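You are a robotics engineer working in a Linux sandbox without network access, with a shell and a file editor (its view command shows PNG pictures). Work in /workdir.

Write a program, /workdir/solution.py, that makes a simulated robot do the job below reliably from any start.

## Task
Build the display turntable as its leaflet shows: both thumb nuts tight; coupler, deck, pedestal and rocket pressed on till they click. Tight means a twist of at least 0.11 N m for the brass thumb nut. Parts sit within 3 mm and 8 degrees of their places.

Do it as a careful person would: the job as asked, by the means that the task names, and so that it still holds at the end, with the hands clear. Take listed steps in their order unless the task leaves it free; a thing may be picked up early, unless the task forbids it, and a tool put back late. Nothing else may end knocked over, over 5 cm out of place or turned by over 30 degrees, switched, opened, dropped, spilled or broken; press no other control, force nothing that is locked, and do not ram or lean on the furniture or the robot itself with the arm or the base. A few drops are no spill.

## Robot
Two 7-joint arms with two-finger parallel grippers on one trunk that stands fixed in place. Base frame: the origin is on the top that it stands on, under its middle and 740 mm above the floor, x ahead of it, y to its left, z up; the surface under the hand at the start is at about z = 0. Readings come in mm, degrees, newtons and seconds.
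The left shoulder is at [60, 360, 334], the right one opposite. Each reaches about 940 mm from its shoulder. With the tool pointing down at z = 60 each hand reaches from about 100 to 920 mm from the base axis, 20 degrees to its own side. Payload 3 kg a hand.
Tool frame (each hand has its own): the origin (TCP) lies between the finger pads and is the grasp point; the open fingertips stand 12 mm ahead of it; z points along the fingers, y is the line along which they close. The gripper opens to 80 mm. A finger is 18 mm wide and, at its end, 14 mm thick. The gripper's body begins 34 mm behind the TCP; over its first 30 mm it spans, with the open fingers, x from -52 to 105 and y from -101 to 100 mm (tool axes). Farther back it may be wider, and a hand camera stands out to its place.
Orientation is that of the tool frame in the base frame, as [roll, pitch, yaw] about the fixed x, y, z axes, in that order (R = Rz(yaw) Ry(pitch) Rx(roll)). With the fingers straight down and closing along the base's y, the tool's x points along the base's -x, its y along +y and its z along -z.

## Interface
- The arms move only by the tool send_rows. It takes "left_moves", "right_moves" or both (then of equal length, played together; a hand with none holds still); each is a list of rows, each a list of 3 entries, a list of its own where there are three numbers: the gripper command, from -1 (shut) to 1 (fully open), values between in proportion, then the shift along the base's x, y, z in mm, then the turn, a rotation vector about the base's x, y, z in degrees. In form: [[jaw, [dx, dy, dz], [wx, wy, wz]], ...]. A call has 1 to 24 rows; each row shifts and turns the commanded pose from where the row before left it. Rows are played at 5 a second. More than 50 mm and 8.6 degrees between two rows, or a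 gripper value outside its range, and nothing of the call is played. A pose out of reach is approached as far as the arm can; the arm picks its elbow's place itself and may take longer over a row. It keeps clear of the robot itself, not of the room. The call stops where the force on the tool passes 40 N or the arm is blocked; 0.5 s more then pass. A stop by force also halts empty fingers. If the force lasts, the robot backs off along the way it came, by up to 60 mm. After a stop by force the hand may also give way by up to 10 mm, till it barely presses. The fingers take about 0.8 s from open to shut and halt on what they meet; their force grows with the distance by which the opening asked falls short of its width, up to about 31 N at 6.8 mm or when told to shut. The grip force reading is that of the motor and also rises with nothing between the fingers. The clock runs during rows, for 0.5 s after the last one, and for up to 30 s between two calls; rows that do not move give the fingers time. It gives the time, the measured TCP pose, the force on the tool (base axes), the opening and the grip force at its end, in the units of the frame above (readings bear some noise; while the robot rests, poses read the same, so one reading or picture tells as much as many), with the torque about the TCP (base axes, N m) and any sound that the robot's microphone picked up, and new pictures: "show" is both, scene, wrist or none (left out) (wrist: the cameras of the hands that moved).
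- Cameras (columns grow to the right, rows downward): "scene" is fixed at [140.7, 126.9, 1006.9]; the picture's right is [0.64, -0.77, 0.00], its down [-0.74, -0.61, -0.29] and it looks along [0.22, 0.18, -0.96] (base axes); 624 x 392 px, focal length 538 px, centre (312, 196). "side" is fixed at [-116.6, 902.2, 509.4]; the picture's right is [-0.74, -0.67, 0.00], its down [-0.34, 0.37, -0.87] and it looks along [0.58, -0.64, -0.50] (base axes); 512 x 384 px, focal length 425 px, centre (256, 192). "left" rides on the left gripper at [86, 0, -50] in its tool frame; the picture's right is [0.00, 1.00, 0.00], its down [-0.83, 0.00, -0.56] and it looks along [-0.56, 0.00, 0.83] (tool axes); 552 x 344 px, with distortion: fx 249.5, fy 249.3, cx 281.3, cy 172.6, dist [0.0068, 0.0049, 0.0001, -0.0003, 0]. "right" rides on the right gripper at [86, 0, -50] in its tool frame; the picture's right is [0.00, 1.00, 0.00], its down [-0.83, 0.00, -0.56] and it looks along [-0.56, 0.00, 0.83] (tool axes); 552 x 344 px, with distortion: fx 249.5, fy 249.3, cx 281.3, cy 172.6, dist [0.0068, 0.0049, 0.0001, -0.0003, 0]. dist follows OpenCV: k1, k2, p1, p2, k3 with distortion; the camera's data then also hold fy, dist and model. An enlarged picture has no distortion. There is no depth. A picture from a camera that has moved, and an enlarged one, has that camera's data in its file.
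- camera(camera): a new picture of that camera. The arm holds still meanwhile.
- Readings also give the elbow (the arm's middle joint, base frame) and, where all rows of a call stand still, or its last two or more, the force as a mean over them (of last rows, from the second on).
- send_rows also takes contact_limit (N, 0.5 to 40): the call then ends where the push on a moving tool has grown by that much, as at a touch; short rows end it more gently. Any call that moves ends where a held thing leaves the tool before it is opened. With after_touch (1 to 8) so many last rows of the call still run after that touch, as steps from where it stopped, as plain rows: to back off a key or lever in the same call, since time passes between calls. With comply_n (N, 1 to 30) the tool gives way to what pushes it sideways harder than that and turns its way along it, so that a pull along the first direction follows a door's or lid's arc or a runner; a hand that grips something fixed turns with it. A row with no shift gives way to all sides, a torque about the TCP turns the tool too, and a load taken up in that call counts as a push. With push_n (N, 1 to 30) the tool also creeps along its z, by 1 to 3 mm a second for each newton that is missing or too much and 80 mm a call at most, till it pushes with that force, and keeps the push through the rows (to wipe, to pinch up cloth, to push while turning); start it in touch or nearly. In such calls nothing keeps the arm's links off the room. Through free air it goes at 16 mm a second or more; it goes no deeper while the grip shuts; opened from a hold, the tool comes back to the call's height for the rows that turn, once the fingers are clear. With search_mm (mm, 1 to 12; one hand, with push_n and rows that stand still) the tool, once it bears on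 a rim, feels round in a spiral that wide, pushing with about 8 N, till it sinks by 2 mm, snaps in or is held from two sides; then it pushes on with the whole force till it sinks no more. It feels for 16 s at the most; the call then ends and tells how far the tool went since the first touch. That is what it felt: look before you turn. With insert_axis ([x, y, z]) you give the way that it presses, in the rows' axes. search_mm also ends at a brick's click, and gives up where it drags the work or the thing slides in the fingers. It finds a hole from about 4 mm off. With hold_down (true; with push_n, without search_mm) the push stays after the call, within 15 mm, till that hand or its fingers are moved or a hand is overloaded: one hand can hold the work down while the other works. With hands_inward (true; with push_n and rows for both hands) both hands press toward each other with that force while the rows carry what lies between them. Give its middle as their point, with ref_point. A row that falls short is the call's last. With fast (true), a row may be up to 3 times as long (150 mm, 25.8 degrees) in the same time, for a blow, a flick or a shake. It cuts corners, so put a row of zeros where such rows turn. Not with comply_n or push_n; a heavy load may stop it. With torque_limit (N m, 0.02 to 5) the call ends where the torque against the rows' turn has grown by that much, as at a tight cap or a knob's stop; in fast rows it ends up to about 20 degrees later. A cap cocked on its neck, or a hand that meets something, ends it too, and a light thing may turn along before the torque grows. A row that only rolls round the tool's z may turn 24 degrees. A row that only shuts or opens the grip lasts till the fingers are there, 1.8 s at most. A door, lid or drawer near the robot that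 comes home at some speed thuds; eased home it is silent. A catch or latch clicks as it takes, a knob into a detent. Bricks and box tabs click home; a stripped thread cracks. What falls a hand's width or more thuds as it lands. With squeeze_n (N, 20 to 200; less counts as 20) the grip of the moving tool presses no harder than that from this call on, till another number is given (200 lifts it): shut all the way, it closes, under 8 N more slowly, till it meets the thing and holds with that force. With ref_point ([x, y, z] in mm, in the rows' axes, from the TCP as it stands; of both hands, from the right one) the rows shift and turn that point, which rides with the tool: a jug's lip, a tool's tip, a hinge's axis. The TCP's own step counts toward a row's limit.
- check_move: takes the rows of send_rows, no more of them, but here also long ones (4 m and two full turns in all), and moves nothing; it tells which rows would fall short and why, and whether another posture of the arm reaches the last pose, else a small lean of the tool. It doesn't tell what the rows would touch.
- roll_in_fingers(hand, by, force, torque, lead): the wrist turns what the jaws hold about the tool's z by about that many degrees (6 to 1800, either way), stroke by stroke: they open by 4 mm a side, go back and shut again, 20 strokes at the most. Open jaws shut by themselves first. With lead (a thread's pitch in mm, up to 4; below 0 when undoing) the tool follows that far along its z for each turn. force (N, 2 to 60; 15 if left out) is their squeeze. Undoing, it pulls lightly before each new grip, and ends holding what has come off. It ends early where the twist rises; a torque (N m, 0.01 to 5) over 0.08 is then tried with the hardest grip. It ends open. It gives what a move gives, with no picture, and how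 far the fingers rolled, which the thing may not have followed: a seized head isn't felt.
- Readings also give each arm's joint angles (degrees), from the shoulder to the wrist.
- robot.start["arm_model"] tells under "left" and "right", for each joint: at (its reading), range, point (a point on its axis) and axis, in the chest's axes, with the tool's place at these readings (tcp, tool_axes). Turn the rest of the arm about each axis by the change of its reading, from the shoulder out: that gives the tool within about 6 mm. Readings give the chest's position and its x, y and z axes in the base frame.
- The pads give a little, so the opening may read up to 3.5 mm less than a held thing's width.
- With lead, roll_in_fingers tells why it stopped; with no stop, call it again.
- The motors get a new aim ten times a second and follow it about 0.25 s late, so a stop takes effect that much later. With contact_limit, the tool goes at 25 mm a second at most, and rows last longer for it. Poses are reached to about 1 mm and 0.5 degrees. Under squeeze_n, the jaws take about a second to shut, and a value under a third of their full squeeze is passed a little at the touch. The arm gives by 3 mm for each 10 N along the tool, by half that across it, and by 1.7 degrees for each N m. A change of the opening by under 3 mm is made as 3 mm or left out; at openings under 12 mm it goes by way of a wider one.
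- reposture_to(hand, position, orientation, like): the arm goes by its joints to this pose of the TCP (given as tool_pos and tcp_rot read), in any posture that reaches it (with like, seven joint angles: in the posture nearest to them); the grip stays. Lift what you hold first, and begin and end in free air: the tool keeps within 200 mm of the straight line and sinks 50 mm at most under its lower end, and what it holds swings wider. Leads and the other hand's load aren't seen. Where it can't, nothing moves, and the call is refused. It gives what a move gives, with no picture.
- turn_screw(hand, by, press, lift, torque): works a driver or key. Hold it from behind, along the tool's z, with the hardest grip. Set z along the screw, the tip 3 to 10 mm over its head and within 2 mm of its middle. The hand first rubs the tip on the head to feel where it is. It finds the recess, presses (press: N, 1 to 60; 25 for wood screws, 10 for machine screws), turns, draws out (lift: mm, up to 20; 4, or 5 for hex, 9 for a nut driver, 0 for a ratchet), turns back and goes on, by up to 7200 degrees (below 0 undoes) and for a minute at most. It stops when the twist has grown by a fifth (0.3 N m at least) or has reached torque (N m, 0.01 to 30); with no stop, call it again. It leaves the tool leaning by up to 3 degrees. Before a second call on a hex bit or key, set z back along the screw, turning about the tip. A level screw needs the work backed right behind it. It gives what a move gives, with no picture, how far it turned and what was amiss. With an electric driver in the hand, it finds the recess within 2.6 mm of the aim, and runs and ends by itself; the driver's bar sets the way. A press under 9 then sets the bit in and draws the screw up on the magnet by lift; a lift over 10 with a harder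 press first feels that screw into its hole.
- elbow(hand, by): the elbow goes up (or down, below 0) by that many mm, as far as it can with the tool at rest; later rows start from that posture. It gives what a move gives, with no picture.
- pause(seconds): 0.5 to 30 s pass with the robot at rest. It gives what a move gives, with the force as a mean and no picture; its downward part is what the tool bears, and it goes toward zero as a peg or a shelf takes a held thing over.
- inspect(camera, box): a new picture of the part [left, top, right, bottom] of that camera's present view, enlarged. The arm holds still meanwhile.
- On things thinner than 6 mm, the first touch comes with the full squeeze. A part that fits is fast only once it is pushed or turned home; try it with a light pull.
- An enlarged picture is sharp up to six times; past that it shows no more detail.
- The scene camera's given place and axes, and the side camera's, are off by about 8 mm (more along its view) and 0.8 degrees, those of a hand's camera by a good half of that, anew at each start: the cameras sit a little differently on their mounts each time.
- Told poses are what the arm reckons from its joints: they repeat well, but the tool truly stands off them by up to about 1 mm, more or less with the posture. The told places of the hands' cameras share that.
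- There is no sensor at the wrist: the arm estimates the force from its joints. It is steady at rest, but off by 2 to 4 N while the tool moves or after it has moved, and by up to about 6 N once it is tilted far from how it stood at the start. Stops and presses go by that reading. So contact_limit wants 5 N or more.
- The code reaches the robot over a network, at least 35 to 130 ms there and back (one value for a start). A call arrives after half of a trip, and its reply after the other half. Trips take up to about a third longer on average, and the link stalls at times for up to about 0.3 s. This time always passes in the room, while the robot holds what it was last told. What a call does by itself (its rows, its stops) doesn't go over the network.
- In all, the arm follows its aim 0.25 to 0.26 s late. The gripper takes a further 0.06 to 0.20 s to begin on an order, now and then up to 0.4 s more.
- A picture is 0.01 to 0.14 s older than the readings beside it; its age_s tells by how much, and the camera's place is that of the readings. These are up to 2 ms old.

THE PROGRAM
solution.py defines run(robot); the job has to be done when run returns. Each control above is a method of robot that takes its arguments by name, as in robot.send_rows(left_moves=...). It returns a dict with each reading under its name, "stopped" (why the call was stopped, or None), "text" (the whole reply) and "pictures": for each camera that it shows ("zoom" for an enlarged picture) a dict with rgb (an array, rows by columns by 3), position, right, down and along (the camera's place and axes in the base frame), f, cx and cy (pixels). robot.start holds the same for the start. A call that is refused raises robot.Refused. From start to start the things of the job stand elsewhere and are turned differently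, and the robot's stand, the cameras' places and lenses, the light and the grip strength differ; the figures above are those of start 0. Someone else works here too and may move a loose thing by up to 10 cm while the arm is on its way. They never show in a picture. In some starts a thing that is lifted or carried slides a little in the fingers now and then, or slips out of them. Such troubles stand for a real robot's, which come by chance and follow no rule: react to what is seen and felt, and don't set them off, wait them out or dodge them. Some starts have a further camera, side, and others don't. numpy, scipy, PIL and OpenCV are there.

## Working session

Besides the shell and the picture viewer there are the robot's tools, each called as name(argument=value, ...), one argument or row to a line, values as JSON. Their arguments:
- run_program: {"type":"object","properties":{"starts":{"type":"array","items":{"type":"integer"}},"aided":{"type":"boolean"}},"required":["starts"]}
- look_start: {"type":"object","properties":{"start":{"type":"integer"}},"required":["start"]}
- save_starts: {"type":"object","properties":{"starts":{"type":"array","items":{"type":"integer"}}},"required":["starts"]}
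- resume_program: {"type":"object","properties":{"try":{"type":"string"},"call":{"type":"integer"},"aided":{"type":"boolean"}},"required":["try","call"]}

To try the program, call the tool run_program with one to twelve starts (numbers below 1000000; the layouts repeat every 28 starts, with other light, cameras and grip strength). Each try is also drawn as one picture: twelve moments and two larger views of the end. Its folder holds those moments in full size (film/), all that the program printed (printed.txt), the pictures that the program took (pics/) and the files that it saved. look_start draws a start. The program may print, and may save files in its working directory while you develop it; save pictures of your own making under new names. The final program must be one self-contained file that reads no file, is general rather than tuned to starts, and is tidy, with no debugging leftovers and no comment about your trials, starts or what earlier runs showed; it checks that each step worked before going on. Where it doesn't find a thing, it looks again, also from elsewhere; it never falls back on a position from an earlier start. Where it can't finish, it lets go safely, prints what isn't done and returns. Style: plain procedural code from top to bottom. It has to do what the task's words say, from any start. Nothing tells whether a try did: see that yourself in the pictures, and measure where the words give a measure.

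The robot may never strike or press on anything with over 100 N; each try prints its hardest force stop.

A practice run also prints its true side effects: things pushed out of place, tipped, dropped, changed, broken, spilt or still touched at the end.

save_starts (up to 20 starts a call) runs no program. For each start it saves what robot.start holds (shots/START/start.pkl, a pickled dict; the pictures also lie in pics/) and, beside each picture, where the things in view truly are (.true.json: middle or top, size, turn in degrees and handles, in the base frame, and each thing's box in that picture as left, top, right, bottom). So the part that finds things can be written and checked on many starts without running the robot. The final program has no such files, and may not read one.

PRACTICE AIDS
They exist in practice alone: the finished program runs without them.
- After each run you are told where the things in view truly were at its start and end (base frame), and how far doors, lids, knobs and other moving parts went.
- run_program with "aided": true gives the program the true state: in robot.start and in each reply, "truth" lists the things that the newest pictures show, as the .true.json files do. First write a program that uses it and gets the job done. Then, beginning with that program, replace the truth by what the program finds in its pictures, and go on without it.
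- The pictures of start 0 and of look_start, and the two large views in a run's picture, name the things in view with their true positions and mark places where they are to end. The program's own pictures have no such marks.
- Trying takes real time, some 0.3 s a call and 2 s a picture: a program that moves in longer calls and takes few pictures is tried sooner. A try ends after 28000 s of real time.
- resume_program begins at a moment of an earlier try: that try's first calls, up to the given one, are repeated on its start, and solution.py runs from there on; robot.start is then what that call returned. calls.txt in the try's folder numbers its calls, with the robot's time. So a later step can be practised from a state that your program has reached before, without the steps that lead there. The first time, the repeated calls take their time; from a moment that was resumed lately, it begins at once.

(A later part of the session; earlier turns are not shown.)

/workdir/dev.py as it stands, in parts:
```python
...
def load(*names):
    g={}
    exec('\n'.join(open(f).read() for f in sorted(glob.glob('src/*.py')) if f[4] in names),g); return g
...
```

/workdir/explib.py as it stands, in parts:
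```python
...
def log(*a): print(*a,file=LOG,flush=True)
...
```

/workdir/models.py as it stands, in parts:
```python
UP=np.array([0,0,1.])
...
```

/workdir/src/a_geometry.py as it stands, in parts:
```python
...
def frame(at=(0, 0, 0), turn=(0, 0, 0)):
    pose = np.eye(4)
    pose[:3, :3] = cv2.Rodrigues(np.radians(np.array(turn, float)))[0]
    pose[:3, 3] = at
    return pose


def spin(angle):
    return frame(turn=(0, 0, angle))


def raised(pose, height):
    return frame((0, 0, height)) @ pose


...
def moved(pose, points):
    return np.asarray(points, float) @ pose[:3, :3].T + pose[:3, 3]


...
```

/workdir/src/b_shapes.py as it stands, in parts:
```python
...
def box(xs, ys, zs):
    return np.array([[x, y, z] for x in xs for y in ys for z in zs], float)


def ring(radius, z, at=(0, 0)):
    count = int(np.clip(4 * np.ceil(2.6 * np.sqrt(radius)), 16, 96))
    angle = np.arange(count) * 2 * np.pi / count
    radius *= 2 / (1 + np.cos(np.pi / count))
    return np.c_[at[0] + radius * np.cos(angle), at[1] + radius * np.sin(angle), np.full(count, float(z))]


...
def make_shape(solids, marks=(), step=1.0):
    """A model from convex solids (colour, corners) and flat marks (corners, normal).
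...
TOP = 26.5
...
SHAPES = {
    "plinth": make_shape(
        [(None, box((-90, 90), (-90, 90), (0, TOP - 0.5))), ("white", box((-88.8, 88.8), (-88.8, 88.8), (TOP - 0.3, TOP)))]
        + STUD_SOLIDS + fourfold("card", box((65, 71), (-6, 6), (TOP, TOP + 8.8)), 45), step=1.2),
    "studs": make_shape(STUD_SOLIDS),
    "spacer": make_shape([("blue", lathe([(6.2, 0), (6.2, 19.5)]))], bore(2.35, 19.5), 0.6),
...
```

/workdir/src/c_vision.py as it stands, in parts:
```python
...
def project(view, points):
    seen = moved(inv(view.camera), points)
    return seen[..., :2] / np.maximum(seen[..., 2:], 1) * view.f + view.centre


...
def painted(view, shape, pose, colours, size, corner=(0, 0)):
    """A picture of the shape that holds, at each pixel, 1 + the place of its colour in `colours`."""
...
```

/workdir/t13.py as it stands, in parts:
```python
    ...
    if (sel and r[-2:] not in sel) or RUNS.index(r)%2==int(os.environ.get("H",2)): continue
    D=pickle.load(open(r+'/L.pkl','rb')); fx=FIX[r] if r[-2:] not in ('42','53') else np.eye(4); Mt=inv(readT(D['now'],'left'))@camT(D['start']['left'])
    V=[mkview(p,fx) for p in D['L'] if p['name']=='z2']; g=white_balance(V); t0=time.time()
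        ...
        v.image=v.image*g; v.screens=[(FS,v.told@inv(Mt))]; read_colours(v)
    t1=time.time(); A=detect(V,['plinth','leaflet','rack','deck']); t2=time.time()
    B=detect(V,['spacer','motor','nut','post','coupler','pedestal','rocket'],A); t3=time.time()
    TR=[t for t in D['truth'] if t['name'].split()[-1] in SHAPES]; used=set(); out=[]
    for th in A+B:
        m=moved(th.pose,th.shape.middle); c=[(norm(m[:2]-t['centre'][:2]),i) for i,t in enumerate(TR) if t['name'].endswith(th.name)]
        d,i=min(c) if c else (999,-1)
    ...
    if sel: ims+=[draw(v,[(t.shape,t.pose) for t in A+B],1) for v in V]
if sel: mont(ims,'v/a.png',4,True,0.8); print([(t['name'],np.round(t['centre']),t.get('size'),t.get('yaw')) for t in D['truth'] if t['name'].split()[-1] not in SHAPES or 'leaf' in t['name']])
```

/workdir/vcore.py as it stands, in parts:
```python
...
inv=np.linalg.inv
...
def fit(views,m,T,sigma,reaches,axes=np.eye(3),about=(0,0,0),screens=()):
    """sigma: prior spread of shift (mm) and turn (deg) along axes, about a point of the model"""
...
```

View /workdir/v/a.png

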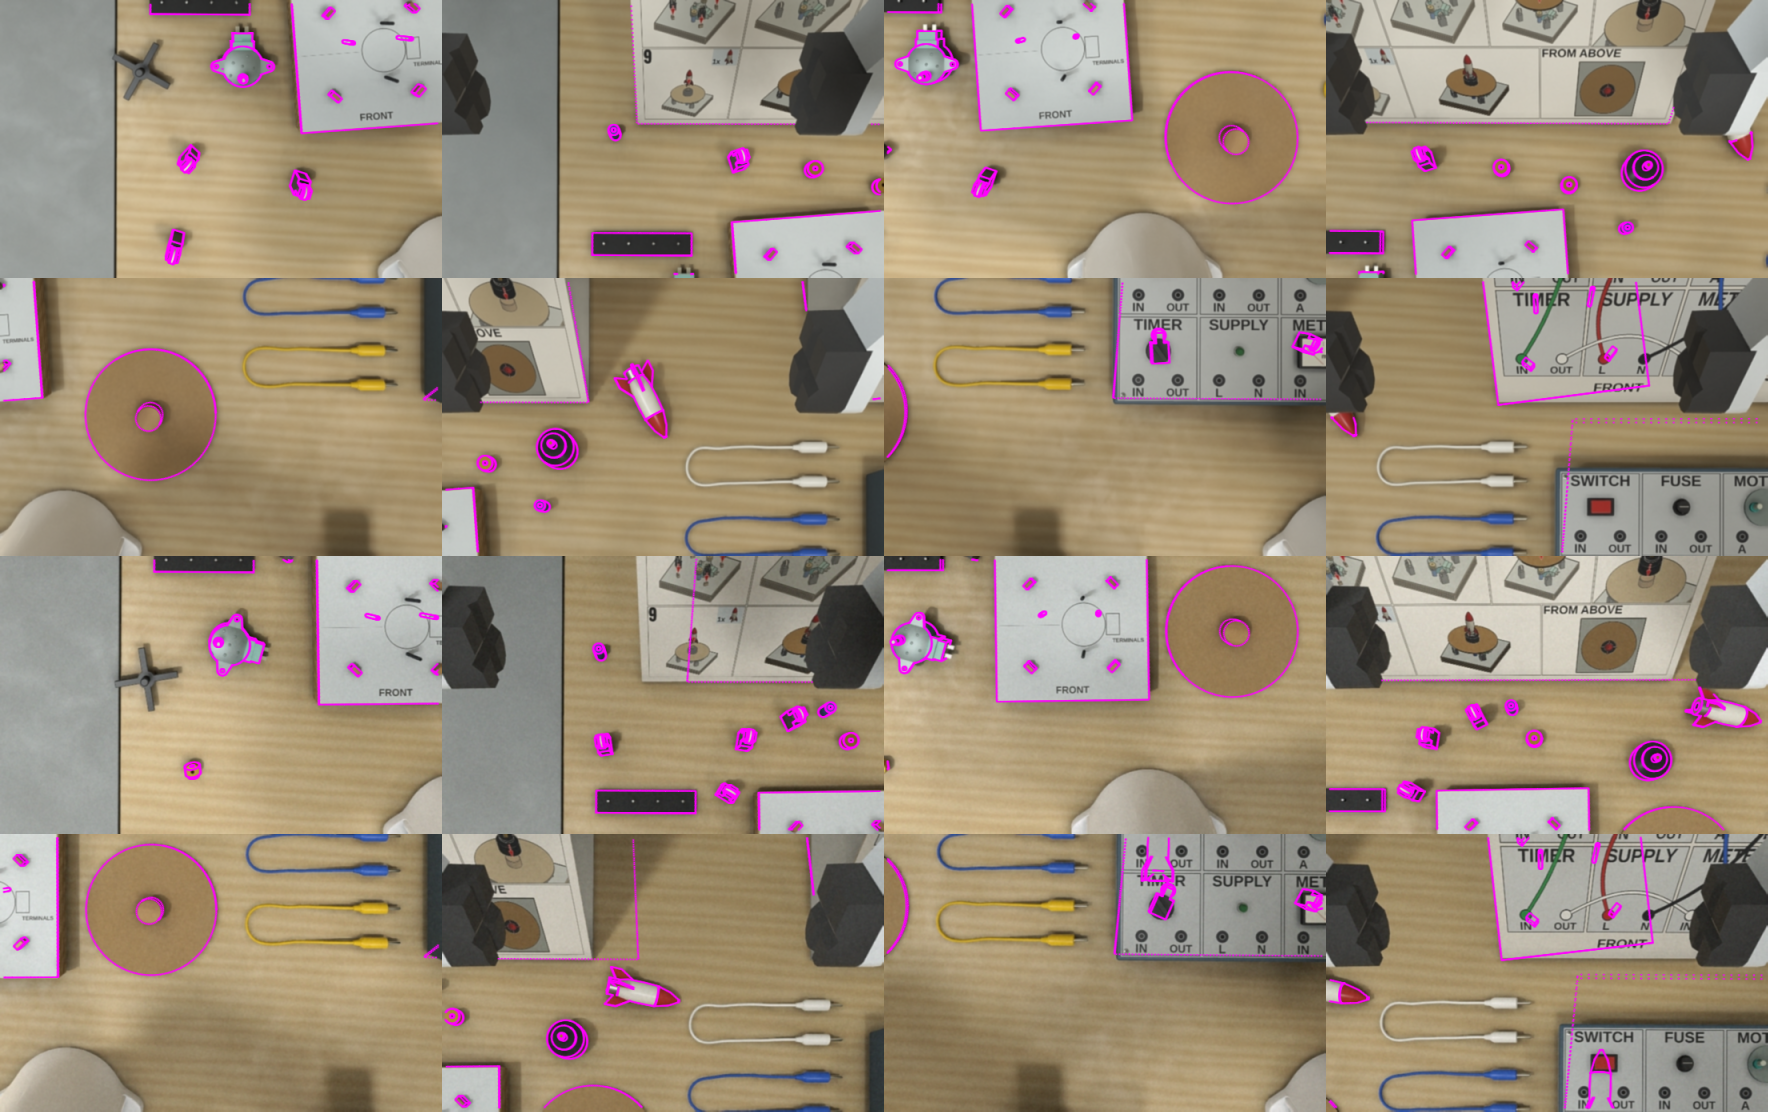

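```bash
cd /workdir
grep -n "push_n\|search_mm" e*.py | cut -c1-260 | tail -14; sed -n 1,60p e11.py | cut -c1-260 | grep -n -i "roll\|stroke\|24" | head
```

```text
e1.py:19:            r=rows(robot,h,[[0,0,0]]*3,push_n=8,search_mm=4); log('search',st(h,r)); G=inhand(robot,h,'spacer',G,40)
e11.py:29:            r=rows(robot,h,[[0,0,0]]*4,push_n=f); log('push',f,st(h,r),tr(robot.camera(camera=h),[name]))
e12.py:7:    r=rows(robot,h,[[0,0,0]]*3,push_n=28,search_mm=4); log('ped',st(h,r))
e12.py:37:        r=rows(robot,h,[[0,0,0]]*5,push_n=f,insert_axis=[0,0,-1],**(dict(search_mm=3) if f==8 else {})); log('push',f,st(h,r),tr(robot.camera(camera=h),['rocket']))
e3.py:12:    r=rows(robot,h,[[0,0,0]]*3,push_n=5); log('push',st(h,r))
e8.py:14:    r=rows(robot,h,[[0,0,0]]*3,push_n=15); log('push',st(h,r),tr(robot.camera(camera=h),['post']))
e8.py:24:            r=rows(robot,h,[[0,0,0]]*4,push_n=f); log('push',f,st(h,r),tr(robot.camera(camera=h),[name]))
e9.py:14:            r=rows(robot,h,[[0,0,0]]*4,push_n=f); log('push',f,st(h,r),tr(robot.camera(camera=h),[name]))
28:        for f in (8,12,18,24,30):
```

```bash
cd /workdir; cat e13.py | cut -c1-250 | head -50; ls runs | tr '\n' ' '; grep -l rocket runs/*/log.txt | tail -3 | xargs tail -n 14 | cut -c1-260
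```

```text
import time,re
def ask(robot,h,p,R):
    p0,R0=pose(h); w=Rot.from_matrix(R@R0.T).as_rotvec(degrees=True)
    r=robot.check_move(**{h+'_moves':[[-0.2,(np.array(p,float)-p0).tolist(),w.tolist()]]})
    t=r['text']
    return t
def run(robot):
    note(robot.start)
    move(robot,'right',pose('right')[0]+[0,0,100]); goto(robot,'right',[400,-450,400],down(0))
    goto(robot,'left',[400,380,250],down(0)); rows(robot,'left',[[0,0,0]],jaw=-0.2)
    D=[]; t0=time.time()
    for p in ((169,402,30),(129,459,12),(242,372,46)):
        for pitch in (0,15,30,45,55):
            s=''
            for yaw in range(-180,180,20):
                t=ask(robot,'left',p,down(yaw,pitch)); D.append(('left',p,yaw,pitch,t))
                s+=' .' if 'no clear' in t else ' o' if 'another' in t else ' ?' if 'short' in t else ' O'
            log(p,'%2d'%pitch,s,round(time.time()-t0,1))
    pickle.dump(D,open('D.pkl','wb'))
003_start5 004_start0 005_start0 006_start0 007_start0 008_start0 009_start10 009_start26 009_start5 010_start26 011_start26 012_start26 013_start26 014_start26 015_start26 016_start26 017_start26 018_start26 019_start26 020_start26 021_start26 022_start26 023_start26 024_start26 025_start26 026_start26 027_start26 028_start26 029_start26 030_start26 031_start28 031_start29 031_start30 031_start31 032_start34 032_start36 032_start37 032_start38 032_start39 032_start40 032_start42 032_start43 032_start45 032_start48 032_start50 032_start53 inhand rocket change [-0.18  0.05  1.17 -0.21  0.18 -0.15] 0.82
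-93 [-0.04 -0.84 -0.54] 23
-3 [ 0.84 -0.04 -0.54] 32
87 [ 0.04  0.84 -0.54] 78
[293.4 113.4 219.9] [179.8, 57.2, -93.2] F[1.0, -0.3, 1.5] M[-0.11, -0.16, -0.06] w23.8 g37.1 t673.9 |  [39.9, 0.8, 22.7, 141.9, 128.9, 26.4, -146.0]
inhand rocket change [ 0.01 -0.06 -0.03 -0.03 -0.04  0.09] 0.79
ped [293.63 117.21  72.23  -0.    -0.    -0.  ] 0.7982347639356139
err [ 0.19  0.06 15.93  0.09 -0.03  0.04] [('pedestal', [293.0, 117.0, 93.0], 81.0, 0), ('rocket', [294.0, 116.0, 163.0], -93.0, 0)]
down [293.8 113.7 151. ] [179.8, 57.3, -93.2] F[-0.2, -0.6, 1.7] M[0.09, 0.02, -0.33] w23.8 g36.7 t679.3 | stopped in row 10 (right hand): the force on the tool changed by as much as was asked; the commanded pose now lies on the row's line, as far along as the
push 8 [294.3 111.9 149.9] [-178.7, 57.6, -91.4] F[5.8, 0.1, 5.2] M[0.4, -0.36, 0.01] w23.7 g36.8 t696.7 | the right tool went since the first touch: [0.6, -1.7, -0.6] [('rocket', [295.0, 115.0, 148.0], -90.0, 1)]
push 14 [294.4 112.2 149.5] [-179.0, 57.7, -91.6] F[3.9, -1.1, 14.0] M[0.24, -0.25, -0.04] w23.7 g37.2 t698.3 |  [('rocket', [295.0, 115.0, 147.0], -89.0, 1)]
push 22 [294.7 111.8 148.9] [-178.8, 57.9, -91.5] F[2.7, -3.0, 22.6] M[0.22, -0.18, -0.11] w23.7 g36.9 t700.0 | heard: snap [('rocket', [295.0, 115.0, 146.0], -89.0, 1)]
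push 30 [294.9 112.  148.8] [-178.7, 57.9, -91.4] F[1.7, -5.8, 29.0] M[0.15, -0.21, -0.12] w23.7 g36.8 t701.6 |  [('rocket', [295.0, 115.0, 146.0], -89.0, 1)]
[('plinth', [295.0, 113.0, 28.0], -91.0, 0), ('rocket', [295.0, 113.0, 146.0], -89.0, 0)]
```

```bash
cd /workdir; cat > src/e_search.py <<'E'


# ---------------------------------------------------------------- finding things by colour and outline

WOOD = np.array([170.0, 150.0, 112.0])
# Each colour as (log red/green, log blue/green, log brightness), less that of the wooden top: mean and spread.
COLOURS = {
    "wood": ((0, 0, -0.1), (0.025, 0.04, 0.35)), "card": ((0.08, -0.08, -0.1), (0.02, 0.03, 0.25)),
    "brass": ((0.1, -0.45, -0.25), (0.07, 0.14, 0.45)), "black": ((-0.1, 0.21, -0.8), (0.05, 0.08, 0.33)),
    "white": ((-0.125, 0.23, 0.42), (0.035, 0.05, 0.25)), "teal": ((-0.25, 0.23, 0.05), (0.07, 0.06, 0.35)),
    "blue": ((-0.35, 0.68, -0.6), (0.16, 0.18, 0.4)), "red": ((0.7, 0.15, -0.7), (0.28, 0.14, 0.45)),
    "steel": ((-0.12, 0.23, -0.05), (0.06, 0.08, 0.14)),
}
CELL = 4
GROUND = np.stack(np.meshgrid(np.arange(0, 760, CELL), np.arange(-600, 920, CELL), 0.0, indexing="ij"), -1)[:, :, 0]


def white_balance(views):
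    """The gains for red, green and blue that give the wooden top in these views its usual colour."""
    spots, samples = box(np.arange(130, 470, 5), np.arange(-200, 480, 5), [0]), []
    for view in views:
        pixels = np.int32(project(view, spots))
        samples.append(view.image[tuple(pixels[((pixels >= 0) & (pixels < view.size)).all(1)].T[::-1])])
    samples = np.vstack(samples) + 1
    tints = np.log(samples / samples[:, [1]])
    woody = np.ones(len(samples), bool)
    for limit in (0.15, 0.1, 0.07, 0.07):
        woody = norm(tints - np.median(tints[woody], axis=0), axis=1) < limit
    return np.float32(WOOD / np.median(samples[woody], axis=0))


def on_level(view, pixel, height):
    """The point at this height that the pixel shows."""
    ray = view.camera[:3, :3] @ np.r_[(pixel - view.centre) / view.f, 1]
    return view.camera[:3, 3] + ray * (height - view.camera[2, 3]) / min(ray[2], -0.1)


def pixels_per_mm(view):
    return view.f / norm(on_level(view, view.size / 2, 0) - view.camera[:3, 3])


def read_colours(view):
    """Give the view, for each colour, a map of how surely each pixel has it."""
    logs = np.log((view.image + 6) / (WOOD + 6))
    tint, brightness = logs[..., [0, 2]] - logs[..., [1]], logs[..., 1]
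    is_wood = np.float32(norm(tint, axis=2) < 0.11)
    level = cv2.GaussianBlur(brightness * is_wood, (0, 0), 25) / (cv2.GaussianBlur(is_wood, (0, 0), 25) + 0.01)
    features = np.dstack([tint, brightness - level])
    odds = {name: (1 + (((features - mean) / spread) ** 2).sum(2) / 6) ** -4.5 / np.prod(spread)
            for name, (mean, spread) in COLOURS.items()}
    total = sum(odds.values())
    view.colours = {name: np.float32(value / total) for name, value in odds.items()}
    for name in ("blue", "brass"):  # a long patch of these colours is a lead of another kit
        _, labels, patches, _ = cv2.connectedComponentsWithStats(np.uint8(view.colours[name] > 0.3))
        view.colours[name][(patches[:, 2:4].max(1)[labels] > 75 * pixels_per_mm(view)) & (labels > 0)] = 0
    view.clear = np.ones(is_wood.shape, np.float32)
    for shape, pose in view.screens:
        block_out(view, shape, pose)


def block_out(view, shape, pose):
    """Leave out of the search what this shape covers in the view."""
    view.clear[cv2.dilate(painted(view, shape, pose, [None, *COLOURS], view.size), np.ones((5, 5))) > 0] = 0


def bare_wood(views, spots):
    """For a grid of spots on the top: how surely some view shows bare wood there, or -1 where none sees it."""
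    return np.max([cv2.remap(np.where(view.clear > 0, view.colours["wood"], -1), np.float32(project(view, spots)), None,
                             cv2.INTER_NEAREST, borderValue=-1) for view in views], axis=0)


def find_leaflets(views, behind):
    """The leaning sheets farther off than `behind`: each hides a wide block of the top, with wood before and beside it."""
    wood = bare_wood(views, GROUND)
    deep, wide = 40 // CELL, 420 // CELL
    pattern = np.full((deep + 4, wide + 8), 3, np.float32)
    pattern[:4], pattern[4:, 4:-4] = 1, -0.4
    score = cv2.matchTemplate(np.where(wood < 0, 0, 2 * wood - 1), pattern / abs(pattern).sum(), cv2.TM_CCORR)
    score[:int(behind / CELL)] = 0
    leaflets = []
    while score.max() > 0.45:
        row, column = np.unravel_index(score.argmax(), score.shape)
        score[:, max(0, column - wide):column + wide] = 0
        pose = frame(GROUND[row + 4, column + 4] + (94, 208, 0), (0, 0, -90))
        leaflets.append(thing_at("leaflet", fit(views, SHAPES["leaflet"], pose, np.array([3, 3, 0, 0, 0, 3]), 8)[0]))
    return leaflets


def thing_at(name, pose, sureness=1.0):
    return SimpleNamespace(name=name, shape=SHAPES[name], pose=pose, sureness=sureness)


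def middle_of(thing):
    return moved(thing.pose, thing.shape.middle)


def window(image, corner, size):
    return cv2.warpAffine(image, np.float32([[1, 0, -corner[0]], [0, 1, -corner[1]]]), tuple(map(int, size)), flags=cv2.INTER_NEAREST)


def match(view, shape, pose, colour, reach):
    """Slide the shape's coloured picture over the view. Gives the overlap (0 to 1) and the pose at the best place."""
    middle = moved(pose, shape.middle)
    scale = view.f / max(moved(inv(view.camera), middle)[2], 40)
    rim, reach = int(max(2, (2.5 + 0.04 * shape.radius) * scale)), int(reach * scale) + 1
    pixels = np.clip(project(view, moved(pose, shape.corners)), -reach - 150, view.size + reach + 150)
    corner = np.int32(pixels.min(0)) - rim - 1
    size = np.int32(pixels.max(0)) + rim + 2 - corner
    names = sorted({name for name, _ in shape.solids if name})
    canvas = painted(view, shape, pose, names, size, corner)
    clear = window(view.clear, corner - reach, size + 2 * reach)

    def total(name, mask):
        share = clear * window(view.colours[name], corner - reach, size + 2 * reach) if name else clear
        return cv2.matchTemplate(share, np.float32(mask), cv2.TM_CCORR)

    seen = total(None, canvas > 0)
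    around = (cv2.dilate(canvas, cv2.getStructuringElement(cv2.MORPH_ELLIPSE, (2 * rim + 1,) * 2)) > 0) & (canvas == 0)
    common = sum(total(name, canvas == k + 1) for k, name in enumerate(names))
    least = (0.9 if shape.radius < 70 else 0.6) * np.count_nonzero(canvas)
    overlap = common / (np.maximum(seen, least) + total(colour, around) + 1) * (seen > 0.8 * least)
    _, best, _, place = cv2.minMaxLoc(overlap)
    return best, frame(on_level(view, project(view, middle) + place - reach, middle[2]) - middle) @ pose


def settled(shape, pose, floor):
    return raised(pose, floor - moved(pose, shape.corners)[:, 2].min())


def ways_to_lie(name):
    """The poses in which the thing can rest, with its middle over the origin."""
    shape, known = SHAPES[name], KINDS[name]
    poses = []
    for tilt, roll in known.rests:
        span = 360 if tilt % 180 else 360 / known.symmetry if known.symmetry else 1
        for yaw in np.arange(0, span, np.clip(600 / shape.radius, 8, 20)):
            poses.append(settled(shape, spin(yaw) @ frame(turn=(0, tilt, 0)) @ spin(roll) @ frame(-shape.middle), 0))
    return poses


def floor_at(view, pixel, things):
    """The height of what a loose part seen at this pixel would rest on."""
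    heights = [0.0]
    for thing in things:
        for half_x, half_y, height in KINDS[thing.name].tops:
            x, y, _ = abs(moved(inv(thing.pose), on_level(view, pixel, thing.pose[2, 3] + height + 8)))
            if x < half_x and y < half_y:
                heights.append(thing.pose[2, 3] + height)
    return max(heights)


def shrunk(view, scale):
    """The colour maps of the view at a smaller size."""
    small = {name: cv2.resize(image, None, fx=scale, fy=scale, interpolation=cv2.INTER_AREA)
             for name, image in [*view.colours.items(), (None, view.clear)]}
    return SimpleNamespace(camera=view.camera, f=view.f * scale, centre=(view.centre + 0.5) * scale - 0.5,
                           size=np.array(small[None].shape[::-1]), clear=small[None], colours=small)


def guesses(view, name, supports):
    """The poses in which the thing would explain a patch of its colour in this view."""
    shape, colour, poses = SHAPES[name], KINDS[name].colour, ways_to_lie(name)
    view = shrunk(view, min(1, 20 / (shape.radius * pixels_per_mm(view))))
    radius = shape.radius * pixels_per_mm(view)
    blurred = cv2.GaussianBlur(view.colours[colour] * view.clear, (0, 0), 0.25 * radius)
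    peaks = (blurred >= cv2.dilate(blurred, np.ones((int(1.4 * radius) | 1,) * 2))) & (blurred > 0.15)
    for pixel in np.argwhere(peaks)[np.argsort(-blurred[peaks])][:14, ::-1]:
        floor, tries = floor_at(view, pixel, supports) * UP, []
        for pose in poses:
            middle = moved(pose, shape.middle)
            pose = frame(on_level(view, pixel, (middle + floor)[2]) - middle) @ pose
            tries.append(match(view, shape, pose, colour, 0.8 * shape.radius))
        tries.sort(key=lambda entry: -entry[0])
        for overlap, pose in tries[:3]:
            if overlap > max(0.3, 0.9 * tries[0][0]):
                yield match(view, shape, match(view, shape, pose, colour, 0.3 * shape.radius)[1], colour, 0.1 * shape.radius)[1]


def judged(views, name, pose):
    """The thing, fitted from this pose to the views that show it, with how sure that is (0 to 1)."""
    shape = SHAPES[name]
    middle, floor = moved(pose, shape.middle), moved(pose, shape.corners)[:, 2].min()
    views = [view for view in views if (abs(project(view, middle) - view.size / 2) < view.size / 2).all()] or views
    pose, share = fit(views, shape, pose, np.array([3, 3, 0, 0, 0, 8]), 2 + 0.04 * shape.radius)
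    overlaps = [match(view, shape, pose, KINDS[name].colour, 1)[0] for view in views]
    wood = bare_wood(views, ring(shape.radius + 6, 0, middle)[None])
    standing = 1 if floor > 3 else min(1, 4 * np.mean(wood > 0.5))
    return thing_at(name, pose, standing * share * sum(overlaps) / max(1, np.count_nonzero(overlaps)))


def explained(view, thing, others):
    """Whether the others already account for most of the coloured patch where the thing is seen."""
    own, *taken = (painted(view, each.shape, each.pose, [KINDS[thing.name].colour], view.size) for each in [thing, *others])
    taken = cv2.dilate(np.max([0 * own, *taken], axis=0), np.ones((3, 3)))
    return taken[own > 0].sum() >= 0.55 * own.sum()


def detect(views, names, known=()):
    """The things of these kinds that the views show besides the known ones, the surest first."""
    found = [(judged([view], name, pose), view) for name in names for view in views for pose in guesses(view, name, known)]
    things = []
    for thing, view in sorted(found, key=lambda entry: -entry[0].sureness):
        if thing.sureness > 0.2 and not explained(view, thing, [*known, *things]):
            things.append(judged(views, thing.name, thing.pose))
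    return sorted([thing for thing in things if thing.sureness > 0.2], key=lambda thing: -thing.sureness)
E
cat >> src/b_shapes.py <<'E'


def finger_boxes(opening):
    """The room that the two fingers take up, as (low corner, high corner) in the tool frame."""
    half = opening / 2
    return np.array([np.sort([(-wide, side * half, back), (wide, side * (half + thick), front)], axis=0) for side in (1, -1)
                     for wide, thick, back, front in ((9.2, 14.5, -9, 11.8), (11, 27, -40, -9))])


def finger_shape(opening):
    return make_shape([(None, box(*corners.T)) for corners in finger_boxes(opening - 0.6)], step=5)
E
cat > src/d_parts.py <<'E'


# ---------------------------------------------------------------- what is known about the things

def kind(colour, symmetry, rests=(), tops=(), **handling):
    """`symmetry`: how many turns round its axis look alike (0: all). `rests`: (tilt, roll) of its ways to lie."""
    return SimpleNamespace(colour=colour, symmetry=symmetry, rests=[(0, 0), *rests], tops=tops, **handling)


KINDS = {
    "plinth": kind("white", 4, tops=[(90, 90, TOP)]),
    "leaflet": kind("white", 1),
    "rack": kind("black", 2, tops=[(60, 13, 7.8)]),
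    "spacer": kind("blue", 0, [(90, 0)]),
    "motor": kind("teal", 1),
    "nut": kind("brass", 0, [(90, 0), (180, 0)]),
    "post": kind("black", 2, [(90, 0), (90, 90)]),
    "coupler": kind("black", 4),
    "deck": kind("card", 0, tops=[(70, 70, 4)]),
    "pedestal": kind("black", 0, [(90, 0)]),
    "rocket": kind("red", 4, [(102, 0), (95, 45)]),
}
E
python - <<'E'
s=open('t13.py').read()
s=s.replace("A=detect(V,['plinth','leaflet','rack','deck']); t2","A=detect(V,['plinth'])[:1]; A+=detect(V,['rack','deck'],A); A+=find_leaflets(V,A[0].pose[0,3]+90); t2").replace("if sel: mont","if sel and ims: mont")
s=s.replace("if t['name'].split()[-1] in SHAPES]; used","if t['name'].replace('chart','leaflet').split()[-1] in SHAPES]; used").replace("if t['name'].endswith(th.name)","if t['name'].replace('chart','leaflet').endswith(th.name)").replace("r[-2:] not in ('42','53')","r[-2:] not in ('42','53','30')")
open('t13.py','w').write(s)
E
export OMP_NUM_THREADS=1 OPENBLAS_NUM_THREADS=1; (H=0 python t13.py > /tmp/o0 & H=1 python t13.py > /tmp/o1; wait); sort /tmp/o0 /tmp/o1
```

```text
28 0.6 3.4 16.8 pli0.71 rac0.71 dec0.67 FALSE:rack0.31@392,-292 lea1.00 nut0.74 nut0.73 spa0.68 spa0.65 roc0.65 cou0.56 ped0.51 pos0.47 pos0.43 pos0.41 pos0.40 mot0.37 MISS:chart@634,-420
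29 0.6 4.1 21.3 pli0.70 rac0.76 dec0.72 lea1.00 nut0.83 nut0.75 spa0.73 spa0.65 roc0.65 cou0.55 ped0.54 pos0.52 pos0.50 pos0.48 pos0.47 mot0.45
30 0.4 4.7 17.8 FALSE:plinth0.48@566,-240 rac0.56(d12) dec0.44(d10) nut0.58(d9) spa0.53(d8) roc0.52(d8) nut0.51(d8) spa0.51(d8) pos0.44(d8) pos0.42(d8) ped0.42(d9) FALSE:coupler0.36@91,495 pos0.32(d10) mot0.32(d11) pos0.31(d8) FALSE:rocket0.22@351,-267 FALSE:post0.21@587,-222 FALSE:post0.21@498,359 MISS:plinth@279,314 MISS:coupler@104,487 MISS:chart@584,-370 MISS:leaflet@584,320
31 0.4 3.6 18.0 pli0.71 dec0.80 rac0.61 lea1.00(d6) nut0.81 nut0.78 roc0.69 spa0.66 spa0.63 ped0.60 pos0.57 pos0.49 mot0.48 pos0.48 cou0.48 pos0.44 cou0.22(d7) MISS:chart@634,-420
34 0.4 4.6 14.7 pli0.78 dec0.73 rac0.56 lea1.00 nut0.79 roc0.69 spa0.68 nut0.67 spa0.64 pos0.54 cou0.53 pos0.53 pos0.52 mot0.49 pos0.47 ped0.43 FALSE:post0.20@614,-18 MISS:chart@584,-570
36 0.4 3.3 12.8 pli0.70 rac0.73 dec0.63 lea1.00 nut0.83 nut0.77 spa0.68 spa0.68 cou0.64 roc0.59 pos0.54 pos0.53 ped0.51 pos0.46 mot0.44 pos0.42 MISS:chart@634,-520
37 0.4 3.7 20.4 pli0.56 dec0.62 rac0.53 lea1.00 FALSE:leaflet1.00@583,-165 spa0.65 spa0.63 roc0.62(d5) cou0.54 nut0.53 pos0.49 ped0.45(d5) pos0.43 pos0.38 nut0.37(d5)(t90) mot0.35 pos0.27(d5) FALSE:rocket0.26@354,-174
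38 0.4 2.5 12.3 pli0.73 rac0.73 dec0.69 lea1.00 spa0.88 spa0.73 roc0.71 cou0.69 nut0.65 ped0.60 pos0.59 pos0.55 pos0.54 nut0.52(t90) mot0.47 pos0.46 MISS:chart@634,-520
39 0.4 3.9 14.0 pli0.81 rac0.73 dec0.63 FALSE:rack0.25@387,421 lea1.00 nut0.79 spa0.74 spa0.62 roc0.62 ped0.61 cou0.60 pos0.60 nut0.54(t90) pos0.53 pos0.51 pos0.50 mot0.49 FALSE:post0.29@672,-19 MISS:chart@634,-520
40 0.4 3.7 21.8 pli0.70 rac0.81 dec0.80 lea1.00 FALSE:leaflet1.00@633,-132 nut0.84 nut0.76 roc0.70 spa0.69 spa0.66 ped0.60 pos0.56 mot0.53 pos0.50 pos0.48 cou0.48 pos0.47
42 0.4 3.7 16.1 pli0.32 rac0.49(d9) dec0.35 lea1.00(d7) roc0.58(d7) nut0.46(d7) nut0.39(d7)(t90) cou0.39 spa0.37(d6) spa0.33(d9) spa0.33(d9) spa0.33(d7) ped0.31(d7) mot0.27 pos0.24(d6) nut0.24(d9) nut0.23(d6) pos0.22(d7) pos0.21(d5) MISS:post@396,299 MISS:chart@584,-570
43 0.4 3.0 15.2 pli0.89 dec0.64 rac0.46 lea1.00 nut0.84 spa0.69 roc0.68 spa0.68 cou0.67 ped0.59 pos0.56 nut0.54 pos0.52 pos0.51 pos0.49 mot0.47 FALSE:post0.21@609,-10 MISS:chart@584,-570
45 0.4 3.4 19.5 pli0.74 dec0.80 rac0.71 lea1.00 FALSE:leaflet1.00@633,-94 nut0.79 spa0.71 nut0.66(t90) roc0.65 spa0.64 ped0.62 pos0.59 mot0.49 pos0.49 pos0.47 pos0.45 cou0.44
48 0.4 3.4 13.5 pli0.73 dec0.70 rac0.64 lea1.00 nut0.77 nut0.69 spa0.69 spa0.69 roc0.67 cou0.64 ped0.57 pos0.54 pos0.54 pos0.48 pos0.44 mot0.44 MISS:chart@634,-520
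50 0.4 3.7 17.3 pli0.72 dec0.71 rac0.68 lea1.00 nut0.79 nut0.79 spa0.71 cou0.70 ped0.69 roc0.66 spa0.63 pos0.56 pos0.55 pos0.50 pos0.49 mot0.47 MISS:chart@634,-520
53 0.4 3.8 23.8 pli0.53(d9) dec0.55(d7) rac0.54(d12) lea1.00(d14) FALSE:leaflet1.00@644,-112 ped0.70(d13) cou0.70(d11) pos0.58(d14) nut0.50(d11) nut0.49(d11) spa0.49(d13) roc0.39(d11) pos0.38(d13) spa0.36(d13) pos0.35(d11) mot0.33(d11) pos0.33(d8)
```

```bash
cd /workdir; python t7.py 2>/dev/null | sed -n 4,6p | sed 's/np.float64//g; s/np.str_//g' | cut -c1-900; python - <<'E'
import pickle
d=pickle.load(open('shots/0/start.pkl','rb'))
print([j['range'] for j in d['arm_model']['left']['joints']] if isinstance(d['arm_model']['left'],dict) and 'joints' in d['arm_model']['left'] else d['arm_model']['left'])
print([k for k in d], d['pictures']['left'].keys())
E
grep -h "roll" runs/02[0-3]*/log.txt runs/01[6-9]*/log.txt | cut -c1-420 | tail -8; cat e7.py | cut -c1-240
```

```text
2 292.82394613795293 63 57
{('base'): (34.0), ('basetop'): (38.0), ('back'): (18.0), ('l1'): (28.0), ('l1b'): (20.0), ('sh'): (20.0), ('up'): (20.0), ('o_base'): (36.0), ('o_basetop'): (44.0), ('o_back'): (20.0), ('o_l1'): (22.0), ('o_l1b'): (18.0), ('o_sh'): (32.0), ('o_up'): (20.0), ('o_elb'): (20.0), ('o_fore'): (20.0), ('o_bar'): (20.0), ('o_w5'): (20.0), ('o_w6'): (20.0), ('o_l7'): (20.0), ('o_fl'): (20.0), ('o_hand'): (20.0), ('o_cam'): (20.0), ('o_box'): (20.0), ('o_fing'): (20.0), ('o_pole'): (-20.0), ('o_foot'): (-38.0)}
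{('elb'): (-4.0), ('fore'): (-4.0), ('bar'): (-2.0), ('w5'): (-14.0), ('w6'): (22.0), ('l7'): (-10.0), ('fl'): (0.0), ('hand'): (0.0), ('cam'): (-4.0), ('box'): (-2.0), ('fing'): (2.0)}
{'at': [-24.63, -24.07, 2.8, 145.12, 1.33, 59.0, -22.76], 'range': [[-164.0, 164.0], [-99.0, 99.0], [-164.0, 164.0], [6.0, 174.0], [-164.0, 164.0], [-33.0, 179.0], [-209.0, 119.0]], 'point': [[60.0, 360.0, 0.0], [60.0, 360.0, 0.0], [-57.1, 306.3, 288.6], [12.9, 334.0, 322.2], [356.2, 475.9, 194.6], [356.2, 475.9, 194.6], [437.2, 509.9, 87.5]], 'axis': [[0.0, 0.0, -1.0], [-0.4167, 0.909, 0.0], [0.3707, 0.1699, -0.9131], [-0.3757, 0.9265, 0.0199], [-0.7898, -0.3313, 0.5161], [-0.3868, 0.9221, 0.0], [0.0013, 0.0005, 1.0]], 'slides': [False, False, False, False, False, False, False], 'tcp': [437.1, 509.9, -12.5], 'tool_axes': [[-1.0, 0.0, 0.0013], [0.0, 1.0, -0.0005], [-0.0013, -0.0005, -1.0]]}
['stopped', 'text', 'time', 'left_tool_pos', 'left_tcp_rot', 'left_ft_force', 'left_moment', 'left_opening', 'left_grip_force', 'left_joint angles', 'left_elbow', 'right_tool_pos', 'right_tcp_rot', 'right_ft_force', 'right_moment', 'right_opening', 'right_grip_force', 'right_joint angles', 'right_elbow', 'chest position', 'chest axes', 'pictures', 'arm_model'] dict_keys(['position', 'right', 'down', 'along', 'f', 'cx', 'cy', 'fy', 'dist', 'model', 'age_s', 'rgb'])
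roll [325.2 102.   61.9] [179.4, -2.1, 41.3] F[0.2, 0.4, 0.1] M[0.04, 0.18, -0.13] w28.1 g0.1 t357.9 | fingers rolled: 218.0; strokes: 7; stopped: the twist at the wrist rose to the torque asked for STOP the twist at the wrist rose to the torque asked for
roll 0.12 [325.2 102.   61.7] [-179.7, -2.0, 13.4] F[0.0, 0.0, 0.0] M[-0.05, -0.02, 0.01] w27.9 g0.1 t370.6 | fingers rolled: 22.0; strokes: 2; stopped: the twist at the wrist rose to the torque asked for STOP the twist at the wrist rose to the torque asked for
roll 0.16 [324.9 101.8  62. ] [-178.2, -0.8, -46.6] F[-1.1, 0.1, 0.5] M[0.05, -0.02, 0.15] w28.1 g0.1 t378.5 | fingers rolled: 60.0; strokes: 1
roll 0.16 [324.8 101.6  61.9] [-178.2, 1.2, -106.8] F[0.4, 0.9, -0.5] M[-0.01, 0.35, 0.05] w28.1 g0.0 t386.5 | fingers rolled: 60.0; strokes: 1
roll 0.2 [324.7 101.7  61.7] [179.9, 2.2, -166.7] F[0.3, 0.0, -0.1] M[0.12, 0.11, -0.12] w28.1 g0.0 t394.1 | fingers rolled: 60.0; strokes: 1
roll 0.25 [325.2 101.5  61.7] [178.4, 0.7, 133.4] F[-0.5, 0.2, -0.9] M[0.18, 0.12, -0.09] w28.1 g0.1 t400.6 | fingers rolled: 60.0; strokes: 1
roll 0.32 [325.6 101.2  61.4] [178.6, 0.7, 134.1] F[-1.0, 0.0, 0.2] M[0.29, 0.1, 0.1] w28.1 g0.0 t414.6 | fingers rolled: 60.0; strokes: 2
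roll 0.45 [325.6 101.2  61.3] [178.8, 1.0, 135.5] F[-0.9, -1.4, 1.8] M[0.15, 0.02, 0.13] w28.1 g0.1 t428.2 | fingers rolled: 60.0; strokes: 2
def tr(r): return [(t['name'].split()[-1],t['centre'],t['yaw']) for t in r.get('truth',[]) if t['name'].split()[-1] in('nut','plinth')]
def run(robot):
    note(robot.start); h='right'; JAW[h]=-0.3
    move(robot,h,pose(h)[0]+[0,0,150],step=25); goto(robot,h,[400,-350,350],down(0)); h='left'
    PL=frame((294.3,116,-0.1),(0,0,-91))
    P=frame((426.5,331.5,0))
    P,v=locate(robot,h,'nut',P,40,-30,180)
    G=grab(robot,h,'nut',P,v,(0,0,16),-30,18)
    goal=inv(PL)@frame(moved(PL,(*STUDS[1],47.5)),(0,0,30))
    G,PL,v=carry(robot,h,'nut',G,PL,goal,12,40,(0,0,6),sig=(0.5,0.3,2,0,0,0))
    r=rows(robot,h,[[0,0,-1.5]]*10,contact_limit=6); log('down',st(h,r),S[h+"_joint angles"],tr(robot.camera(camera=h)))
    shut,opn=-1,-0.3
    one=[[shut,[0,0,0],[0,0,-24]]]*5+[[opn,[0,0,0],[0,0,0]]]+[[opn,[0,0,0],[0,0,24]]]*4+[[opn,[0,0,-0.7/3],[0,0,24]]]+[[shut,[0,0,0],[0,0,0]]]
    for k in range(8):
        r=note(robot.send_rows(left_moves=one*2)); log(k,st(h,r),tr(robot.camera(camera=h)))
    r=note(robot.roll_in_fingers(hand=h,by=900,force=60,torque=0.2,lead=0.7)); log('roll',st(h,r),tr(robot.camera(camera=h)))
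    r=note(robot.roll_in_fingers(hand=h,by=60,force=60,torque=0.15,lead=0.7)); log('roll',st(h,r),tr(robot.camera(camera=h)))
    for k in range(2):
        rows(robot,h,[[0,0,0]],jaw=-1,squeeze_n=200)
        r=rows(robot,h,[[0,0,0,0,0,-5]]*6); log('more',st(h,r),tr(robot.camera(camera=h)))
        rows(robot,h,[[0,0,0]],jaw=-0.3); rows(robot,h,[[0,0,0,0,0,15]]*2)
```

```bash
cd /workdir; for f in $(grep -l "more" runs/0*/log.txt); do echo $f; cut -c1-330 $f | tail -n 14; done; f=$(grep -l "more" runs/0*/log.txt | tail -1); tail -32 $(dirname $f)/calls.txt | cut -c1-200 | tail -24
```

```text
runs/021_start26/log.txt
hover err [-0.24 -0.11 -0.26  0.17 -0.01 -0.15] [262.8 102.5  75.8] [179.8, 0.0, 179.6] F[0.5, 0.6, 0.9] M[-0.11, -0.12, 0.0] w16.8 g36.8 t383.4 | 
down [262.8 102.5  68.8] [179.8, 0.0, 180.0] F[0.0, 1.1, 1.1] M[0.01, -0.09, -0.03] w16.8 g37.3 t385.2 | stopped in row 6 (left hand): the force on the tool changed by as much as was asked; the commanded pose now lies on the row's line, as far along as the tool got STOP stopped in row 6 (left hand): the force on the tool changed
0 [263.2 102.5  68.7] [179.8, 0.1, 179.7] F[0.5, 0.8, 0.6] M[0.02, -0.2, 0.17] w16.8 g36.9 t392.6 |  [('plinth', [294.0, 116.0, 28.0], -91.0), ('nut', [325.0, 102.0, 55.0], -89.0), ('nut', [262.0, 103.0, 59.0], 132.0)]
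1 [263.7 102.9  68.4] [179.7, 0.0, -179.9] F[0.0, 2.4, 0.1] M[0.06, -0.06, -0.09] w16.9 g37.1 t399.9 |  [('plinth', [294.0, 116.0, 28.0], -91.0), ('nut', [325.0, 102.0, 55.0], -90.0), ('nut', [262.0, 103.0, 58.0], -95.0)]
2 [263.2 102.8  67.5] [179.6, 0.0, 179.9] F[0.0, 0.5, 1.4] M[0.23, -0.06, -0.07] w17.0 g37.1 t407.1 |  [('plinth', [294.0, 116.0, 28.0], -91.0), ('nut', [326.0, 102.0, 55.0], -90.0), ('nut', [263.0, 103.0, 58.0], 34.0)]
3 [262.9 102.8  67.2] [179.8, 0.1, 179.7] F[-0.1, 1.3, 0.2] M[0.05, -0.03, 0.26] w16.9 g37.5 t414.3 |  [('plinth', [294.0, 116.0, 28.0], -91.0), ('nut', [326.0, 102.0, 55.0], -89.0), ('nut', [263.0, 103.0, 57.0], 156.0)]
4 [262.9 103.   67.3] [179.6, 0.1, 179.8] F[-0.7, 2.6, 0.6] M[0.11, -0.01, 0.18] w16.8 g36.9 t421.4 |  [('plinth', [294.0, 117.0, 28.0], -91.0), ('nut', [326.0, 102.0, 55.0], -85.0), ('nut', [263.0, 103.0, 57.0], -82.0)]
5 [262.9 102.9  66.9] [179.6, 0.0, 179.9] F[0.5, -0.3, 0.8] M[0.14, -0.01, -0.04] w16.8 g37.2 t428.6 |  [('plinth', [294.0, 117.0, 28.0], -91.0), ('nut', [325.0, 102.0, 55.0], -79.0), ('nut', [262.0, 103.0, 56.0], 47.0)]
6 [262.8 103.4  66.1] [179.4, 0.1, -179.7] F[-1.4, 3.7, 1.9] M[-0.02, -0.17, 0.13] w16.8 g37.2 t435.6 |  [('plinth', [293.0, 117.0, 28.0], -90.0), ('nut', [325.0, 103.0, 55.0], -77.0), ('nut', [262.0, 103.0, 56.0], 172.0)]
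7 [263.1 103.5  65.7] [179.6, 0.0, 180.0] F[0.9, 3.1, 0.1] M[0.15, -0.04, 0.08] w16.8 g37.3 t443.0 |  [('plinth', [293.0, 118.0, 28.0], -89.0), ('nut', [324.0, 105.0, 55.0], -74.0), ('nut', [261.0, 104.0, 55.0], -69.0)]
roll [261.9 103.7  65.6] [-179.9, -0.3, 59.7] F[0.1, 2.0, 0.4] M[-0.08, -0.04, 0.07] w27.8 g0.1 t469.5 | fingers rolled: 294.0; strokes: 4; stopped: the twist at the wrist rose to the torque asked for STOP the twist at the wrist rose to the torque asked for [('plinth', [294.0, 118.0, 28.0], -93.0), ('nut', [325.0, 102.0, 55.0], 
roll [262.  104.1  65.4] [-180.0, -0.4, 56.9] F[0.5, 1.0, 0.3] M[-0.09, 0.08, 0.11] w27.8 g0.1 t482.0 | fingers rolled: 1.0; strokes: 2; stopped: the twist at the wrist rose to the torque asked for STOP the twist at the wrist rose to the torque asked for [('plinth', [294.0, 118.0, 28.0], -93.0), ('nut', [325.0, 102.0, 55.0], -78
more [261.6 104.8  65.4] [180.0, -0.5, 27.1] F[0.7, 1.4, 2.7] M[0.03, 0.08, 0.17] w16.8 g37.6 t484.8 |  [('plinth', [294.0, 118.0, 28.0], -93.0), ('nut', [325.0, 102.0, 55.0], -78.0), ('nut', [262.0, 105.0, 55.0], -16.0)]
more [261.6 104.8  65.4] [180.0, -0.5, 27.0] F[-1.2, 4.5, 1.5] M[0.01, -0.06, 0.16] w16.8 g37.0 t489.5 |  [('plinth', [294.0, 118.0, 28.0], -93.0), ('nut', [325.0, 102.0, 55.0], -78.0), ('nut', [262.0, 105.0, 55.0], -17.0)]
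192 414.3 s send_rows
193 414.4 s camera
194 421.4 s send_rows
195 421.4 s camera
196 428.6 s send_rows
197 428.6 s camera
198 435.6 s send_rows
199 435.7 s camera
200 443.0 s send_rows
201 443.1 s camera
202 469.5 s roll_in_fingers
203 469.6 s camera
204 482.0 s roll_in_fingers
205 482.1 s camera
206 483.0 s send_rows
207 484.8 s send_rows
208 484.8 s camera
209 485.8 s send_rows
210 486.8 s send_rows
211 487.8 s send_rows
212 489.5 s send_rows
213 489.6 s camera
214 491.0 s send_rows
215 491.9 s send_rows
```

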